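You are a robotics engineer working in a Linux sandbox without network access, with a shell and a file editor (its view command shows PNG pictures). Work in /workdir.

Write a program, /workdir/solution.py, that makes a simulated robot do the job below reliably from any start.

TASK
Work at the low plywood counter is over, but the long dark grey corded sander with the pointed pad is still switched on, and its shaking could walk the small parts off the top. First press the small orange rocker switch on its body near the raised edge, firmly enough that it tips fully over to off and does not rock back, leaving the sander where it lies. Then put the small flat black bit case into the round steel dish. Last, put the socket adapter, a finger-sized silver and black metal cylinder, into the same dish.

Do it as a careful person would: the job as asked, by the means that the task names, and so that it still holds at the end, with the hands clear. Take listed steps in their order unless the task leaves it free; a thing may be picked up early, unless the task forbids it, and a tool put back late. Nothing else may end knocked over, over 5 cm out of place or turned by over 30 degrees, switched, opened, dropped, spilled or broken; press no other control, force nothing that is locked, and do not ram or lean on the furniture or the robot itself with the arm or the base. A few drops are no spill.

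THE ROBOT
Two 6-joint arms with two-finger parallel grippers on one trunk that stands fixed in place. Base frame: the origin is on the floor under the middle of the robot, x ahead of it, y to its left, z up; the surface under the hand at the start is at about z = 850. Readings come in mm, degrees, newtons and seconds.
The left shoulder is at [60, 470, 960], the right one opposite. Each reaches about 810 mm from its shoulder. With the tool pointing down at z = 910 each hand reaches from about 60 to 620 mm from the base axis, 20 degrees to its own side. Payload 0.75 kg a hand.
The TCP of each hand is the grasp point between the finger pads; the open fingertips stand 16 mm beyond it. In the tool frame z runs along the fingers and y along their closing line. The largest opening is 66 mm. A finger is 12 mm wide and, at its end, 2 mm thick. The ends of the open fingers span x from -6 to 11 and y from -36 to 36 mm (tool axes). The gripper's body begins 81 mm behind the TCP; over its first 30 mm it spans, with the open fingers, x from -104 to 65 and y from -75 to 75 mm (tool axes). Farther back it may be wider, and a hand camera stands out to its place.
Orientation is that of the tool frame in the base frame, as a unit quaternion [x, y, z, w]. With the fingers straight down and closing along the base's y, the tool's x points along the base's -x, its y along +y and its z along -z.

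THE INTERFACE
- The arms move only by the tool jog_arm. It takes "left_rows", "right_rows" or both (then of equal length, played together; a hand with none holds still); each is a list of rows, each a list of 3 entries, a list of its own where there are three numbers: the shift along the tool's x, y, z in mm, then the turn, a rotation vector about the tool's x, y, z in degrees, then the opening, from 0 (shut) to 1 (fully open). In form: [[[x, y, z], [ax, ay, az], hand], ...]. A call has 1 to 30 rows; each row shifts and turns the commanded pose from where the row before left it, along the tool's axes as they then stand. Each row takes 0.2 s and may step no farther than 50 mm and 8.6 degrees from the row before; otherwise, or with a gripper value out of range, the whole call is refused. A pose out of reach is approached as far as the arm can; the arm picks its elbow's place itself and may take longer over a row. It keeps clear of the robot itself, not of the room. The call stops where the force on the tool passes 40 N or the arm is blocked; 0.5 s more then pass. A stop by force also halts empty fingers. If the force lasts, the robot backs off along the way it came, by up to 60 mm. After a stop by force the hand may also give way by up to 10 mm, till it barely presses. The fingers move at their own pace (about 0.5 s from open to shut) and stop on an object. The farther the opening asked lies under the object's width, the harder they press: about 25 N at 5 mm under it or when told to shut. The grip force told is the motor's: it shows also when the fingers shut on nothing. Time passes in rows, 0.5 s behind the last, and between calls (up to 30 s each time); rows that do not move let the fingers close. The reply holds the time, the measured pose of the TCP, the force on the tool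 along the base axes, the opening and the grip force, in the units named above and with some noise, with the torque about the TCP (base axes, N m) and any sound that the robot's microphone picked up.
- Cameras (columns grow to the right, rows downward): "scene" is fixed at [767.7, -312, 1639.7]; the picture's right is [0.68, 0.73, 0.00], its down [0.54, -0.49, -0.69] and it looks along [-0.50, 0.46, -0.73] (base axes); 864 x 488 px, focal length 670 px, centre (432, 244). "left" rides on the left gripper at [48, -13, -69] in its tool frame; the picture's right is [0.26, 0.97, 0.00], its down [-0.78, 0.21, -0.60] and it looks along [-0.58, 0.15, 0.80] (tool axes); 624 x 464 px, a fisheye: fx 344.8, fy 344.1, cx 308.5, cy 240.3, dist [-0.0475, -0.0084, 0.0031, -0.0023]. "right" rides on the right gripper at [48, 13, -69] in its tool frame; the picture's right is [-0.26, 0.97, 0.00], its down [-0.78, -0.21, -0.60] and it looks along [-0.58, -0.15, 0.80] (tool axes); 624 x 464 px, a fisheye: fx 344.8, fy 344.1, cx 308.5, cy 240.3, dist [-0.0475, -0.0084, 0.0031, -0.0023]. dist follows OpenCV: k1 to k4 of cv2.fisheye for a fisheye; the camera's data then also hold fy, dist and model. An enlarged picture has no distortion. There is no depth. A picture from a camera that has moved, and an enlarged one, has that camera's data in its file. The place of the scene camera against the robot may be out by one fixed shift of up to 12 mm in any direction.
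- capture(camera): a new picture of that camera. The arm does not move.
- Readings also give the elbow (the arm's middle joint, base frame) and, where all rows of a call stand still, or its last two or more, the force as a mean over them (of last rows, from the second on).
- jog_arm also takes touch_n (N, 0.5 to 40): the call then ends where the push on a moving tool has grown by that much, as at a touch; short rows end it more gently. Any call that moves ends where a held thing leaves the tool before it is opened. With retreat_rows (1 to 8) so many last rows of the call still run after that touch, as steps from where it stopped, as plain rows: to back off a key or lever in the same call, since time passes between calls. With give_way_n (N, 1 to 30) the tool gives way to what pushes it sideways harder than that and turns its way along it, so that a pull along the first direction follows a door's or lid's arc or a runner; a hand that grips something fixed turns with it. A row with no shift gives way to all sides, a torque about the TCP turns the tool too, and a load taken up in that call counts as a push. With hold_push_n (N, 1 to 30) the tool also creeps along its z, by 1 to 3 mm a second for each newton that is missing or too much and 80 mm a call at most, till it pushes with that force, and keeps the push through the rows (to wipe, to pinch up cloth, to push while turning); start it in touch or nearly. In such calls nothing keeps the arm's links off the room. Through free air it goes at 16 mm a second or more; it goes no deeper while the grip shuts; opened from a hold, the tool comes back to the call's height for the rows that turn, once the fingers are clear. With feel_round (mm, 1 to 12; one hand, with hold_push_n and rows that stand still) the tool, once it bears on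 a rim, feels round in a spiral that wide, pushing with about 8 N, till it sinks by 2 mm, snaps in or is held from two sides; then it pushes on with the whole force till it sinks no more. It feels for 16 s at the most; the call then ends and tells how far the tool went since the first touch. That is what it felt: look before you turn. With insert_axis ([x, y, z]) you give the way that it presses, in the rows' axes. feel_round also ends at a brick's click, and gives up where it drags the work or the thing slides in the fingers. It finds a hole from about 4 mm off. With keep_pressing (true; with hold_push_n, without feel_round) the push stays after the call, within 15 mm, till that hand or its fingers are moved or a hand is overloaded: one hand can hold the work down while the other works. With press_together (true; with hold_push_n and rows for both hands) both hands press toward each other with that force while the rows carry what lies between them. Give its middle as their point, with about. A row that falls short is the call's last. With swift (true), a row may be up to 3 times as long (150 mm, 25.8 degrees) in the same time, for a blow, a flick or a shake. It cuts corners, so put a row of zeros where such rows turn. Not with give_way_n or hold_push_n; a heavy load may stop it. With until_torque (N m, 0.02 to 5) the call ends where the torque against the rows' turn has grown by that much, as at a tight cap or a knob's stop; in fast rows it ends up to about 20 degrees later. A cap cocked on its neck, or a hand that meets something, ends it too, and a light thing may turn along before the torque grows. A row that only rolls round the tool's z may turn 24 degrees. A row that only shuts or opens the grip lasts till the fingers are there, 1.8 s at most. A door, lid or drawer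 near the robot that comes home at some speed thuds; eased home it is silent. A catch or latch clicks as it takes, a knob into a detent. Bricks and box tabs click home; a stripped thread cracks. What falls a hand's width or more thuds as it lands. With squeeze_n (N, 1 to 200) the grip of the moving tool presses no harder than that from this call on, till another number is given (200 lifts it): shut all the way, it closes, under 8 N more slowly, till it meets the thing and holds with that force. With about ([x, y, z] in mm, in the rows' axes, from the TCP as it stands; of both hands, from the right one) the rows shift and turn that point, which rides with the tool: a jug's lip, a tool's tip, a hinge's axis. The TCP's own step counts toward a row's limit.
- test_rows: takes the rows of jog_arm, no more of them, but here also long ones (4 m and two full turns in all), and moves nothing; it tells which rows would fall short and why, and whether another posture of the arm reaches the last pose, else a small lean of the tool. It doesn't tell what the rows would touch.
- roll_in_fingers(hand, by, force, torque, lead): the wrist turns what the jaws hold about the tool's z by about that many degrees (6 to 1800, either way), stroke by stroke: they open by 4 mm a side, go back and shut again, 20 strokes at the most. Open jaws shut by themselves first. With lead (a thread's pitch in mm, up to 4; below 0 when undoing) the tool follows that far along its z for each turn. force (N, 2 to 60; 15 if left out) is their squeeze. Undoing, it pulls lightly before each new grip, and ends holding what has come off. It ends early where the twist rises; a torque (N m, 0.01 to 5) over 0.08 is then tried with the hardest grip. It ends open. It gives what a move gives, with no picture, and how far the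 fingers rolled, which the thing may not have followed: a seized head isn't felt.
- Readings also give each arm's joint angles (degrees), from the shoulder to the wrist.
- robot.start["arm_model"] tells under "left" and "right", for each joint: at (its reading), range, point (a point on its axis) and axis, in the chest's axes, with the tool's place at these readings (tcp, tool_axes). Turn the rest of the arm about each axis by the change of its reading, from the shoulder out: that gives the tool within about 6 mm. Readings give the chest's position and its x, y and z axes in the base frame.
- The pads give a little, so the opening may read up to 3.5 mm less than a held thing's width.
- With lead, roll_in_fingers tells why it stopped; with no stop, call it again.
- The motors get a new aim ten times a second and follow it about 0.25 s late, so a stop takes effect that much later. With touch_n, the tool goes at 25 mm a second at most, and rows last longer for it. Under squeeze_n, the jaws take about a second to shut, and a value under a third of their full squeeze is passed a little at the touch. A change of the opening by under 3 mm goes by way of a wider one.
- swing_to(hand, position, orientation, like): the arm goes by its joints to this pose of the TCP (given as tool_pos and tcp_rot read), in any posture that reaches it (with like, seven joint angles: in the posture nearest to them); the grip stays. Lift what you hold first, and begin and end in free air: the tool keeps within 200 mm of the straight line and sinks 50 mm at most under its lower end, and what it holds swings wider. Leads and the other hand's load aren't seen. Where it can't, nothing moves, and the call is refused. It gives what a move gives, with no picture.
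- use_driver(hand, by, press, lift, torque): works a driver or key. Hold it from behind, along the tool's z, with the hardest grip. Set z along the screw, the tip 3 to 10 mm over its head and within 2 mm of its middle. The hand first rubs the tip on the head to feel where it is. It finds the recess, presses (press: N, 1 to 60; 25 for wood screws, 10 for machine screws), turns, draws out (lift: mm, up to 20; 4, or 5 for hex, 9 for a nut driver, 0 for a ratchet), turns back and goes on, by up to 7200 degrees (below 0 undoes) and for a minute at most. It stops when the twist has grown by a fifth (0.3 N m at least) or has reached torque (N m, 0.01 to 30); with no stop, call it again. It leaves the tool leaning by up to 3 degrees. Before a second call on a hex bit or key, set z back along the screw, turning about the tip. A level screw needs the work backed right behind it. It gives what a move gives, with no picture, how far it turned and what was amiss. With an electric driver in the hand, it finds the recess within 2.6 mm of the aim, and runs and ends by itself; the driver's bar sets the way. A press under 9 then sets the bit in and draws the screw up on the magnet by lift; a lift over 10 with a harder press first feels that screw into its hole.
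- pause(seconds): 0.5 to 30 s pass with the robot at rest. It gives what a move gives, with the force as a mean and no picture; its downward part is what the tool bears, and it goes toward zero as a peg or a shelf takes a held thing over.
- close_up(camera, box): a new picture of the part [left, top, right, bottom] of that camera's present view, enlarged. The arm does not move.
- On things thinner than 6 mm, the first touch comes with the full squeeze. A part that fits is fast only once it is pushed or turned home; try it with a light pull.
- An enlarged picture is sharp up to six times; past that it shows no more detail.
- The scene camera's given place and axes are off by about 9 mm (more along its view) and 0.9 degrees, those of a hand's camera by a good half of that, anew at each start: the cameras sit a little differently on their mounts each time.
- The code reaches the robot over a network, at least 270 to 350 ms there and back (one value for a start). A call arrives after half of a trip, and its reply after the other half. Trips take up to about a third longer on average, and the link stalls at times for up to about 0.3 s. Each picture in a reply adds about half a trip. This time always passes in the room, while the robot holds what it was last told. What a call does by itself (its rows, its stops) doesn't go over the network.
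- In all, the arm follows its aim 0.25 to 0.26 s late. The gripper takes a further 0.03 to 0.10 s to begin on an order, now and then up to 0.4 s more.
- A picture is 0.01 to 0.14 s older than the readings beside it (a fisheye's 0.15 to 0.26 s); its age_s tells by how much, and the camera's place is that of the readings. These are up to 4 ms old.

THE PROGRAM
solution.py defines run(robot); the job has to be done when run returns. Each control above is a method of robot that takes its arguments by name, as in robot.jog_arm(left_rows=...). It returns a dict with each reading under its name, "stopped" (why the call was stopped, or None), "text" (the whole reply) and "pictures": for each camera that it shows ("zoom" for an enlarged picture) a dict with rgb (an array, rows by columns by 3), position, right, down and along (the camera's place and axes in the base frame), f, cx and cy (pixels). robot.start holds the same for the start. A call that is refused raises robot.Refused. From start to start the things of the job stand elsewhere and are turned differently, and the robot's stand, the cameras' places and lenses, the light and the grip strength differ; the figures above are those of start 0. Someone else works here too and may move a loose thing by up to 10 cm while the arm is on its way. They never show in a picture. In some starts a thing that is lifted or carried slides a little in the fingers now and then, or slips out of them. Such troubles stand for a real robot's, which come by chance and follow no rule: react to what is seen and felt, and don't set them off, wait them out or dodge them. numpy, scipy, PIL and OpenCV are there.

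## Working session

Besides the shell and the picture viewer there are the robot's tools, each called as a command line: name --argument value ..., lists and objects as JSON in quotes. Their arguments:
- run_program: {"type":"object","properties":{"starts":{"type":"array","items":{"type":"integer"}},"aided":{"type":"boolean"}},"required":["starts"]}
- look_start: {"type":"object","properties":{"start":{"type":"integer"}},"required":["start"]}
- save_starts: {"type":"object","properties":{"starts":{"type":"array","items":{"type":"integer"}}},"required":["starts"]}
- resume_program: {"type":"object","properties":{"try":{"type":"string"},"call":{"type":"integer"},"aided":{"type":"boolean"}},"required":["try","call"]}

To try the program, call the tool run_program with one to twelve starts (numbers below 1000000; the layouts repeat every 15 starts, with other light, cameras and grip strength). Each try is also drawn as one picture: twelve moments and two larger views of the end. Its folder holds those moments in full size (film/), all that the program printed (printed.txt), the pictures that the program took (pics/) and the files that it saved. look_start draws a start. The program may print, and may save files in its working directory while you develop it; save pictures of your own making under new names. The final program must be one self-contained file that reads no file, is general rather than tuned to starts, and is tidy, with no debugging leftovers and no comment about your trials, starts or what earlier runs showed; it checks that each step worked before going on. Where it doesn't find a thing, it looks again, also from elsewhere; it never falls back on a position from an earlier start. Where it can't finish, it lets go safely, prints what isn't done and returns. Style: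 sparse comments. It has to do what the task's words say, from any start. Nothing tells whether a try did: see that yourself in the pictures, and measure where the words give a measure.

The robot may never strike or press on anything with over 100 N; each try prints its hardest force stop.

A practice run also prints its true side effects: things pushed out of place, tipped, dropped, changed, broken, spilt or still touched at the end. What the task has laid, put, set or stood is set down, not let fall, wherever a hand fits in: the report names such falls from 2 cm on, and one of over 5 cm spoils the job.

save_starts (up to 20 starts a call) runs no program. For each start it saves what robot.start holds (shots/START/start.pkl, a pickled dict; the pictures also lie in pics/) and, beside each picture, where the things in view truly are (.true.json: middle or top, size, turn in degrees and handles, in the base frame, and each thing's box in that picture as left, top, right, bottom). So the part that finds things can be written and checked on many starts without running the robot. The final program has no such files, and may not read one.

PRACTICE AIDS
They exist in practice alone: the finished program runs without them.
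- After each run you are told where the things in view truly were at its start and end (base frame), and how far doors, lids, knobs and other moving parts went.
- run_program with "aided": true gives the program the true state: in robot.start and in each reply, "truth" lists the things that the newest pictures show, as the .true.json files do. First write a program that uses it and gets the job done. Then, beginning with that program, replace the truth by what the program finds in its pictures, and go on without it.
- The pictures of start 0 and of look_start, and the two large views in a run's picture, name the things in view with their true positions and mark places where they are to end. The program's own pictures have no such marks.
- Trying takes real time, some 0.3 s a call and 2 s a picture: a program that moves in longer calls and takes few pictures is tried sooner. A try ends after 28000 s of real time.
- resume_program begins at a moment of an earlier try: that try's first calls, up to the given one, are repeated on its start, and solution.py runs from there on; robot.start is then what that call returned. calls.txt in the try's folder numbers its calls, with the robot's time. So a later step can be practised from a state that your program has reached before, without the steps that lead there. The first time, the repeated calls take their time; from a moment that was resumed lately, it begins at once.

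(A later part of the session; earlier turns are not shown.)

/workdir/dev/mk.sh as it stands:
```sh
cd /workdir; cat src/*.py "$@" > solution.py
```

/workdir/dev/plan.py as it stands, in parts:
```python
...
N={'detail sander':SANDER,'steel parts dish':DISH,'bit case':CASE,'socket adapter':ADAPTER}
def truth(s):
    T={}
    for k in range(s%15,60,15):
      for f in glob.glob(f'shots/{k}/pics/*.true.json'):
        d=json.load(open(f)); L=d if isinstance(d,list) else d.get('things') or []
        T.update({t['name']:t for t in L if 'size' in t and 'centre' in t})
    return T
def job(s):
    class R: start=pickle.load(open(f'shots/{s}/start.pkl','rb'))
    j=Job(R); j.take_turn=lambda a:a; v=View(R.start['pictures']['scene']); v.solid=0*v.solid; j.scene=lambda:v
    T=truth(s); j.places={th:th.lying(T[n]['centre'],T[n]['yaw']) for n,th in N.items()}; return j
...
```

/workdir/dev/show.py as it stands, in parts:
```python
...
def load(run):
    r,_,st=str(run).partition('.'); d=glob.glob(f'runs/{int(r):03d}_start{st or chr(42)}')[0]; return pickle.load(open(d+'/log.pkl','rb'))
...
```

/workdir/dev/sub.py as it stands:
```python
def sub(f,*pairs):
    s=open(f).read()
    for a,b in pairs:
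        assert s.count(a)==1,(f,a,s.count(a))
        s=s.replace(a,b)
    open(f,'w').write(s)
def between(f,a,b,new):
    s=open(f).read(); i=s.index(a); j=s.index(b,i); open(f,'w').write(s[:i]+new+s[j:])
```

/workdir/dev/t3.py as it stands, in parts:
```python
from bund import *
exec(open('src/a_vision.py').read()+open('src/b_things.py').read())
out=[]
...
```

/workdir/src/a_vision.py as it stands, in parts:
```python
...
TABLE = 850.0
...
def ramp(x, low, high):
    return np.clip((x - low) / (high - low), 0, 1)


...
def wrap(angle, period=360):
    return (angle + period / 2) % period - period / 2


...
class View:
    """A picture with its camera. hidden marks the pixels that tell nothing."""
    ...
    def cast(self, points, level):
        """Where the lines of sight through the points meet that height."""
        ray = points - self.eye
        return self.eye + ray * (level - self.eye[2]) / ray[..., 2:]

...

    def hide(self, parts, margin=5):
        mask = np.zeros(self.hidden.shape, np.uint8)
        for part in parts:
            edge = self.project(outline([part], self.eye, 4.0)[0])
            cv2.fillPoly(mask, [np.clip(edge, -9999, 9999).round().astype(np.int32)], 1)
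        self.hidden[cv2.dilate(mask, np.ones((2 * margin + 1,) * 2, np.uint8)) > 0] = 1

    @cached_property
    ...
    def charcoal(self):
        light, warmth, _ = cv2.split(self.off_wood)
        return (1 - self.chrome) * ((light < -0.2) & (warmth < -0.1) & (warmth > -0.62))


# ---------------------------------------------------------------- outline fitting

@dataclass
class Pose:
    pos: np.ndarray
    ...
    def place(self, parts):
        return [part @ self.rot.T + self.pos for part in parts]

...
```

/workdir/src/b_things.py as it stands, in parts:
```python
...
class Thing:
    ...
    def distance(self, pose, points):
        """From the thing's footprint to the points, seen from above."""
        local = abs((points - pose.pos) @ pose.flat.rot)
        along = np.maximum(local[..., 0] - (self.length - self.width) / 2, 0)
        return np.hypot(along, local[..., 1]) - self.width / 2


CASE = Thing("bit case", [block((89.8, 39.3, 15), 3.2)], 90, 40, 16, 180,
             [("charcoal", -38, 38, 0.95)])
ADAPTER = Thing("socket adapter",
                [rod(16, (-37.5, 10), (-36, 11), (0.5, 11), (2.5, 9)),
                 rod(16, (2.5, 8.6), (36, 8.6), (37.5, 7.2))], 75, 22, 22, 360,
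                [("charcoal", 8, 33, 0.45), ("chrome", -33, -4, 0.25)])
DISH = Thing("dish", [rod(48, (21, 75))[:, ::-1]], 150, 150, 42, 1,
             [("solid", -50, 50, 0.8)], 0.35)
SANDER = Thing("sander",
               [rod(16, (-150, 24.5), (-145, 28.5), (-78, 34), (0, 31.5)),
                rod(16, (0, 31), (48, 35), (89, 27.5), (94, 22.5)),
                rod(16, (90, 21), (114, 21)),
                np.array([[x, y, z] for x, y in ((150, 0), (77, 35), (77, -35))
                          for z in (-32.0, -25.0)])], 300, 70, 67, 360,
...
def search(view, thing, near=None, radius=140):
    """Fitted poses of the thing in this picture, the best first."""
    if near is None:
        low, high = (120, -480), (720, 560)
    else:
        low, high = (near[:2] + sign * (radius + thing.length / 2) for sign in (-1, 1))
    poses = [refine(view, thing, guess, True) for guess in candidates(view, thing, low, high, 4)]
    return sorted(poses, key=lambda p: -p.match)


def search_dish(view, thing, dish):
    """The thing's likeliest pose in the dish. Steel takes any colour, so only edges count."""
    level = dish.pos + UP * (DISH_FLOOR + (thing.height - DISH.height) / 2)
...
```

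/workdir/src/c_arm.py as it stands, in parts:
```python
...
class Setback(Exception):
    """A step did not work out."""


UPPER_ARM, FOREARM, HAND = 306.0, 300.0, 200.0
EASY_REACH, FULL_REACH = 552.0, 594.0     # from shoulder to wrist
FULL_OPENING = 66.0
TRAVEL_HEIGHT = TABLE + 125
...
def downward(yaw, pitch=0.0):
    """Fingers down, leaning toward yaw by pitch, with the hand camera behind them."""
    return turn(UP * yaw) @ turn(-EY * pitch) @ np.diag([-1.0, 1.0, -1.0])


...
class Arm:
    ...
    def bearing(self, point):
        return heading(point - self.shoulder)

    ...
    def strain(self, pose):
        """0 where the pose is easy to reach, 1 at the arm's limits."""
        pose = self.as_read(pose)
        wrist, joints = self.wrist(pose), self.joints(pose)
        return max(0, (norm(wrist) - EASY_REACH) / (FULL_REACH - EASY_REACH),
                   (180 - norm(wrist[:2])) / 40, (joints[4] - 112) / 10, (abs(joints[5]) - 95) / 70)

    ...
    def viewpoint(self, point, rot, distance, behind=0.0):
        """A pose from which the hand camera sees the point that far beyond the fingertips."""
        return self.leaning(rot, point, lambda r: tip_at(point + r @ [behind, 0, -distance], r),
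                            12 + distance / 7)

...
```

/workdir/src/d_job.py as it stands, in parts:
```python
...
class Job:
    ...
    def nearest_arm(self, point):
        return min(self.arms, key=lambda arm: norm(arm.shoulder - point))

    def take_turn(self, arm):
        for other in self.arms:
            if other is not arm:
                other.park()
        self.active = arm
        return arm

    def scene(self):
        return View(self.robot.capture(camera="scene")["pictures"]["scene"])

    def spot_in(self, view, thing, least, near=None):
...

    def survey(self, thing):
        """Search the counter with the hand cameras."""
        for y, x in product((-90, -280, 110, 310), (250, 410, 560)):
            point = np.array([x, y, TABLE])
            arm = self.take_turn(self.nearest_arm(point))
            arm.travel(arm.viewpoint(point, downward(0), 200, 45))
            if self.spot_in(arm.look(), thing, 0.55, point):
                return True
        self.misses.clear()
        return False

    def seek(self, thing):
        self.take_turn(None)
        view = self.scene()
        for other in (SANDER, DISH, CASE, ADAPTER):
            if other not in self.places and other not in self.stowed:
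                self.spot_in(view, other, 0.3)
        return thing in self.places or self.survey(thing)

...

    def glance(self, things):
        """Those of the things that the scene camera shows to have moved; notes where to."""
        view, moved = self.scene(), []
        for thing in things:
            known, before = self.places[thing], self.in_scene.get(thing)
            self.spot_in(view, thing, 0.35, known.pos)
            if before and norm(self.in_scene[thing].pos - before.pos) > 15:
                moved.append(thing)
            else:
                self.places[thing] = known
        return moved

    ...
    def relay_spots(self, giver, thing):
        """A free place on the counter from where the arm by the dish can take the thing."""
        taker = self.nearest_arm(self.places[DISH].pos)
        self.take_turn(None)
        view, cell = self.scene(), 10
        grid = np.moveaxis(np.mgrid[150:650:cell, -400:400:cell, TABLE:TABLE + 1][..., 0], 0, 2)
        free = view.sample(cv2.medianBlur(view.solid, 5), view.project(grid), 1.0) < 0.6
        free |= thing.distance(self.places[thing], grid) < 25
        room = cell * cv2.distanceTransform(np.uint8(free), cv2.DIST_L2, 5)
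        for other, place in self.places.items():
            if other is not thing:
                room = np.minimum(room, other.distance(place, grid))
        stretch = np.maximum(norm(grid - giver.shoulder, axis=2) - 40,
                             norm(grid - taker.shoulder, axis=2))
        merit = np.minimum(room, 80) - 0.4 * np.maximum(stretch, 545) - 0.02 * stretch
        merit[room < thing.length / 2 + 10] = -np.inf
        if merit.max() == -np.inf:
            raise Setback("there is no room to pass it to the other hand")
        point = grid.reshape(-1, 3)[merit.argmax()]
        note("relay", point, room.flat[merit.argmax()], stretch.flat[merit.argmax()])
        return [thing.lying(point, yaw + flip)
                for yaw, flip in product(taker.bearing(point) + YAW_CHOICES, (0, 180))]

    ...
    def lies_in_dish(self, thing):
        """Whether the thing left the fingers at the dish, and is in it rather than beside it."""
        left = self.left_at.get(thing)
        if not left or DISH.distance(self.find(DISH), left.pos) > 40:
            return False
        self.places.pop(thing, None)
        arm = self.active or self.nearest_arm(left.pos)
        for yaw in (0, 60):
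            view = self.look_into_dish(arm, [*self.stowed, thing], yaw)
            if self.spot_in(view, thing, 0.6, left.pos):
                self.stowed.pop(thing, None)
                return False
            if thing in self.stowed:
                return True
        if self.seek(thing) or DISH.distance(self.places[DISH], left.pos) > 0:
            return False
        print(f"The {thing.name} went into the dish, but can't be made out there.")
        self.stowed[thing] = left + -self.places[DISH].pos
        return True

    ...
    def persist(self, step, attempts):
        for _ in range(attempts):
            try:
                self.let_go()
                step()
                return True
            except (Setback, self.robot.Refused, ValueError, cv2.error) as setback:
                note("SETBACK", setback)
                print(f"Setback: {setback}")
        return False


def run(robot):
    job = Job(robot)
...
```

View /workdir/dev/v.png

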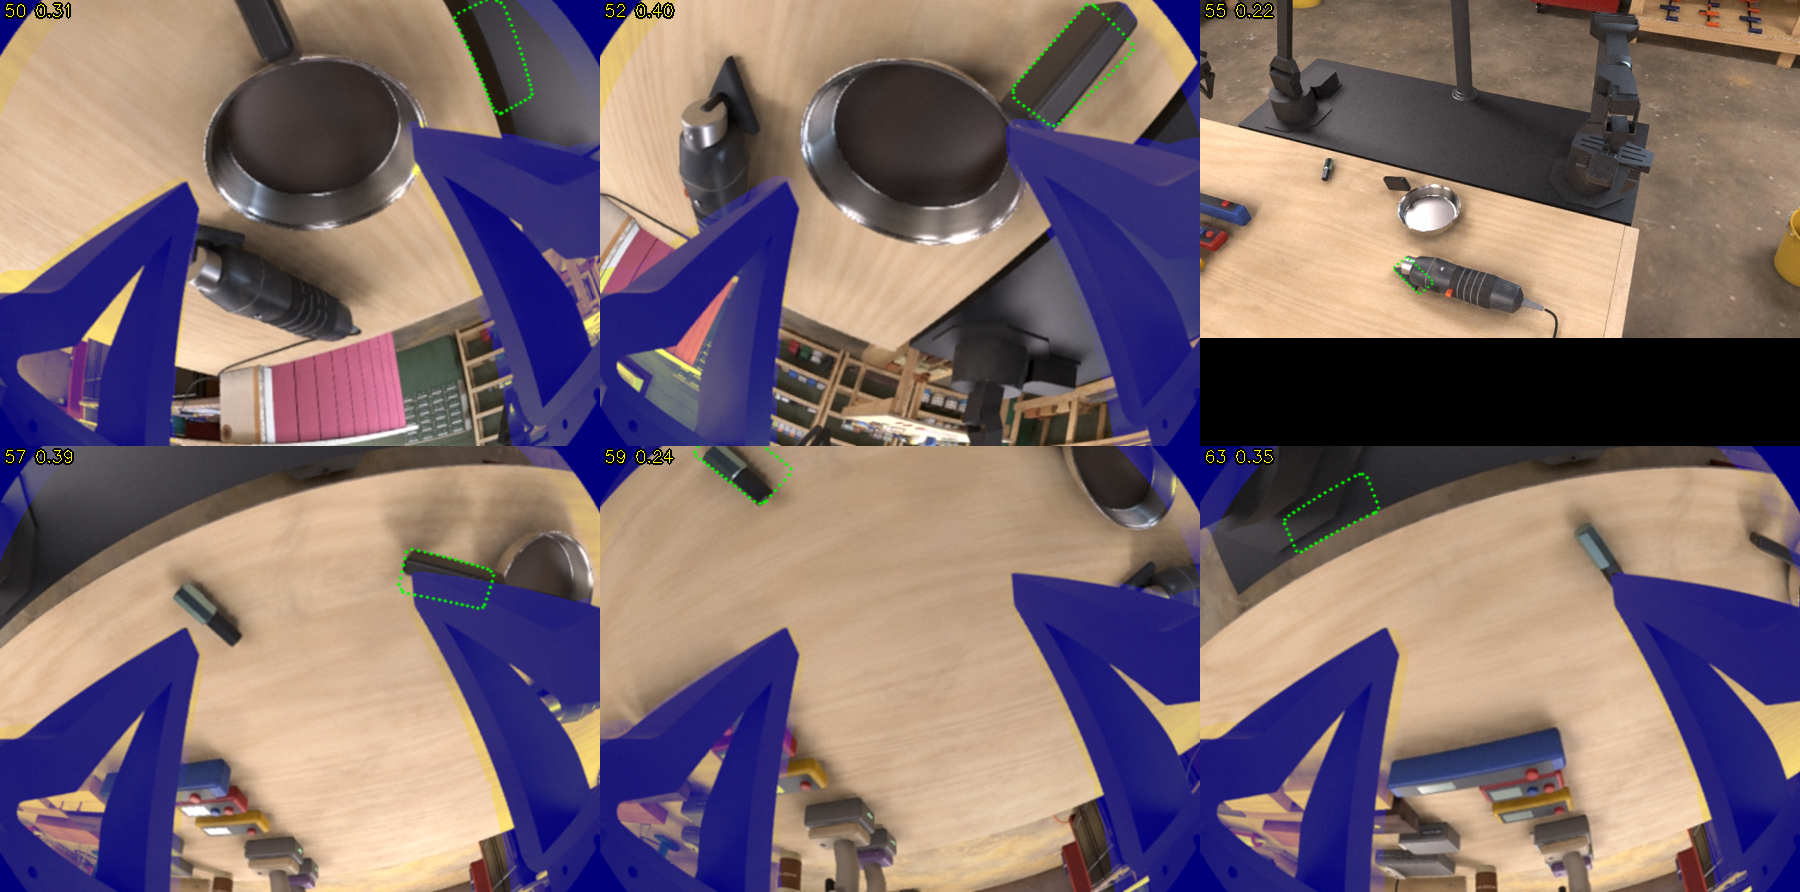

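```bash
cd /workdir; cp -r src dev/src_bak16; cat > dev/e1.py <<'E'
import sys; sys.path.insert(0,'dev')
from sub import *
sub('src/a_vision.py',
('''    def hide(self, parts, margin=5):
        mask''','''    def silhouette(self, parts, margin):
        mask'''),
('''        self.hidden[cv2.dilate(mask, np.ones((2 * margin + 1,) * 2, np.uint8)) > 0] = 1
''','''        return cv2.dilate(mask, np.ones((2 * margin + 1,) * 2, np.uint8)) > 0

    def hide(self, parts, margin=5):
        self.hidden[self.silhouette(parts, margin)] = 1
'''),
('''(warmth > -0.62))
''','''(warmth > -0.62))

    @cached_property
    def vivid(self):
        _, warmth, green = cv2.split(self.off_wood)
        return (warmth < -0.85) | (warmth > 0.25) | (green < -0.18)
'''))
sub('src/b_things.py',
('''low, high, 4)]
''','''low, high, 4)]
    for pose in poses:      # bright colours in or round an outline mark some other tool
        margin = round(4 * view.f / max(norm(pose.pos - view.eye), 50))
        patch = view.vivid[view.silhouette(pose.place(thing.parts), margin)]
        pose.match *= ramp(patch.sum() / max(patch.size, 1), 0.15, 0.05)
'''))
sub('src/c_arm.py',
('''did not work out."""
''','''did not work out."""


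class Lost(Exception):
    """A thing can't be found, however it is looked for."""
'''))
sub('src/d_job.py',
('def survey(self, thing):','def survey(self, thing, yaw):'),
('arm.viewpoint(point, downward(0), 200, 45)','arm.viewpoint(point, downward(arm.bearing(point) + yaw), 200, 45)'),
('''        room = cell * cv2.distanceTransform(np.uint8(free), cv2.DIST_L2, 5)
''','''        # Plywood and floor can look alike: trust the counter only as far as things lie on it.
        free &= grid[..., 0] > min(at.pos[0] - other.width / 2 for other, at in self.places.items())
        room = cell * cv2.distanceTransform(np.uint8(free), cv2.DIST_L2, 5)
'''),
('np.mgrid[150:650:cell,','np.mgrid[100:650:cell,'),
('''        left = self.left_at.get(thing)
        if not left or DISH.distance(self.find(DISH), left.pos) > 40:''','''        left, dish = self.left_at.get(thing), self.find(DISH)
        if not left or DISH.distance(dish, left.pos) > 40:'''),
('DISH.distance(self.places[DISH], left.pos) > 0:','DISH.distance(dish, left.pos) > -30:'),
('left + -self.places[DISH].pos','left + -dish.pos'),
('''                print(f"Setback: {setback}")
''','''                print(f"Setback: {setback}")
            except Lost as loss:
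                print(f"Giving up: {loss}")
                break
'''))
between('src/d_job.py','    def seek(','    def glance(','''    def seek(self, thing, yaw=0.0):
        for least in (0.6, 0.3):    # once parked, the arms hide other parts of the counter
            view = self.scene()
            for other in (SANDER, DISH, CASE, ADAPTER):
                if other not in self.places and other not in self.stowed:
                    self.spot_in(view, other, least)
            self.take_turn(None)
        return thing in self.places or self.survey(thing, yaw)

    def find(self, thing):
        if not (thing in self.places or self.seek(thing) or self.seek(thing, 60)):
            raise Lost(f"the {thing.name} is nowhere to be seen")
        return self.places[thing]

''')
E
python3 dev/e1.py; cat > dev/t2.py <<'E'
import sys; sys.path.insert(0,'dev')
from plan import *
from multiprocessing import Pool
def one(s):
    st=pickle.load(open(f'shots/{s}/start.pkl','rb')); v=View(st['pictures']['scene']); T=truth(s); out=[]
    for n,th in N.items():
        for p in search(v,th):
            q=v.cast(p.pos,TABLE+th.height/2); ok=norm(q-T[n]['centre'])<70
            pt=v.vivid[v.silhouette(p.place(th.parts),round(4*v.f/norm(p.pos-v.eye)))]
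            out.append((s,n,ok,p.match,pt.mean() if pt.size else 0,wrap(p.yaw-T[n]['yaw'],th.alike)))
            break
    return out
if __name__=='__main__':
    j=job(0); bad=0
    for tilt in product((-6,0,6),repeat=3):
      for yaw in(0,60):
        for y,x in product((-90,-280,110,310),(250,410,560)):
            p=np.array([x,y,TABLE]); a=j.nearest_arm(p); a.tilt=np.array(tilt,float)
            try:
                g=a.viewpoint(p,downward(a.bearing(p)+yaw),200,45)
                if not any(tilt): print(yaw,x,y,g.pos,round(g.rot[2,2],2),round(a.strain(g),2),end=' | ')
            except Setback: bad+=1; print('BAD',tilt,yaw,x,y)
    cv2.setNumThreads(1); L=sum(Pool(2).map(one,range(60)),[]); print()
    for n in N:
        print(n,'true',[(l[0],round(l[3],2)) for l in L if l[1]==n and l[2] and l[3]<.62],'viv',np.sort([l[4] for l in L if l[1]==n and l[2]])[-4:].round(3).tolist(),'false',[(l[0],round(l[3],2)) for l in L if l[1]==n and not l[2]],'yaw',max(abs(l[5]) for l in L if l[1]==n and l[2] and l[3]>.6))
E
python3 dev/t2.py | sed 's/np.float64//g'; python3 dev/plan.py
```

```text
0 250 -90 [ 231.5 -127.  1066. ] -1.0 0 | 0 410 -90 [ 376.9 -125.9 1064.4] -1.0 0.0 | 0 560 -90 [ 481.  -150.1 1046.2] -0.96 0 | 0 250 -280 [ 220.8 -309.2 1066. ] -1.0 0 | 0 410 -280 [ 373.7 -299.7 1066. ] -1.0 0 | 0 560 -280 [ 500.5 -302.6 1060.5] -0.99 0 | 0 250 110 [ 230.7  146.6 1066. ] -1.0 0 | 0 410 110 [ 381.2  139.6 1066. ] -1.0 0.03 | 0 560 110 [ 479.4  168.  1046.2] -0.96 0 | 0 250 310 [ 218.4  336.6 1066. ] -1.0 0 | 0 410 310 [ 372.4  327.2 1066. ] -1.0 0 | 0 560 310 [ 506.4  327.2 1062.6] -1.0 0 | 60 250 -90 [ 272.8 -124.5 1066. ] -1.0 0 | 60 410 -90 [ 407.1 -146.  1062.7] -0.99 0 | 60 560 -90 [ 507.4 -175.  1045.9] -0.94 0 | 60 250 -280 [ 260.7 -319.9 1066. ] -1.0 0 | 60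 410 -280 [ 408.9 -321.3 1066. ] -1.0 0 | 60 560 -280 [ 525.5 -331.4 1061. ] -0.99 0 | 60 250 110 [ 208.7  111.6 1066. ] -1.0 0 | 60 410 110 [ 359.4  110.6 1064. ] -1.0 0 | 60 560 110 [ 469.   131.4 1049. ] -0.95 0 | 60 250 310 [ 211.1  295.9 1066. ] -1.0 0 | 60 410 310 [ 376.3  286.  1066. ] -1.0 0 | 60 560 310 [ 508.   289.  1062.7] -0.99 0 | 
detail sander true [(21, (0.59)), (22, (0.59)), (50, (0.32))] viv [0.012, 0.012, 0.014, 0.017] false [] yaw 2.408752439939576
steel parts dish true [(1, (0.51)), (5, (0.48)), (13, (0.58)), (16, (0.44)), (21, (0.56)), (22, (0.58)), (25, (0.61)), (28, (0.56)), (31, (0.54)), (35, (0.56)), (36, (0.6)), (43, (0.53)), (46, (0.54)), (50, (0.48)), (57, (0.47)), (58, (0.44))] viv [0.0, 0.0, 0.0, 0.0] false [] yaw 0.4910662485225714
bit case true [] viv [0.0, 0.0, 0.0, 0.0] false [] yaw 2.462921117383445
socket adapter true [(5, (0.48)), (7, (0.43)), (10, (0.62)), (15, (0.55)), (16, (0.61)), (22, (0.61)), (30, (0.51)), (35, (0.56)), (37, (0.33)), (45, (0.56)), (50, (0.48)), (52, (0.61)), (59, (0.58))] viv [0.0, 0.0, 0.0, 0.022] false [(0, (0.4))] yaw 5.746314750102442
0  lD c28 p25 a0 x0 w556/406; || lD c15 p15 a0 x-8 w543/458; ||
1  rD c50 p25 a0 x0 w495/578; || lD c12 p10 a0 x-8 w551/407; ||
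2  lD c53 p25 a0 x-0 w580/382; || lD c22 p20 a0 x-8 w551/428; ||
3  rR c0 p0 a0 x-0 w486/529; lD c10 p10 a0 x0 w545/428; || rD c42 p25 a0 x-8 w278/574; ||
4  rD c28 p25 a0 x-0 w534/555; || rD c32 p25 a0 x-8 w378/564; ||
5  rD c9 p5 a0 x-0 w550/550; || rD c16 p15 a0 x-8 w219/549; ||
6  lD c15 p15 a0 x0 w543/282; || lD c0 p0 a0 x-8 w423/332; ||
7  rR c17 p15 a0 x-0 w546/546; lD c2 p0 a0 x0 w551/412; || lD c8 p0 a0 x-8 w564/456; ||
8  rD c34 p25 a0 x-0 w567/505; || rD c13 p10 a0 x-8 w370/554; ||
9  rD c24 p20 a0 x0 w498/558; || rD c26 p25 a0 x-8 w300/548; ||
10  rD c197 p40 a-28 x0 w577/568; || lD c20 p15 a0 x-8 w559/397; ||
11  rD c1 p0 a0 x0 w477/542; || rD c16 p10 a0 x-8 w381/562; ||
12  rD c25 p25 a0 x-0 w380/547; || rD c25 p20 a0 x-8 w301/559; ||
13  rR c0 p0 a0 x-0 w474/533; lD c0 p0 a0 x0 w534/391; || rR c0 p0 a0 x-8 w412/538; lD c0 p0 a0 x-8 w526/422; ||
14  rD c44 p25 a0 x0 w437/573; || rD c34 p25 a0 x-8 w461/566; ||
```

```bash
cd /workdir; sh dev/mk.sh dev/rec.py; grep -c DROP solution.py; python3 -m py_compile solution.py
```

```text
0
```

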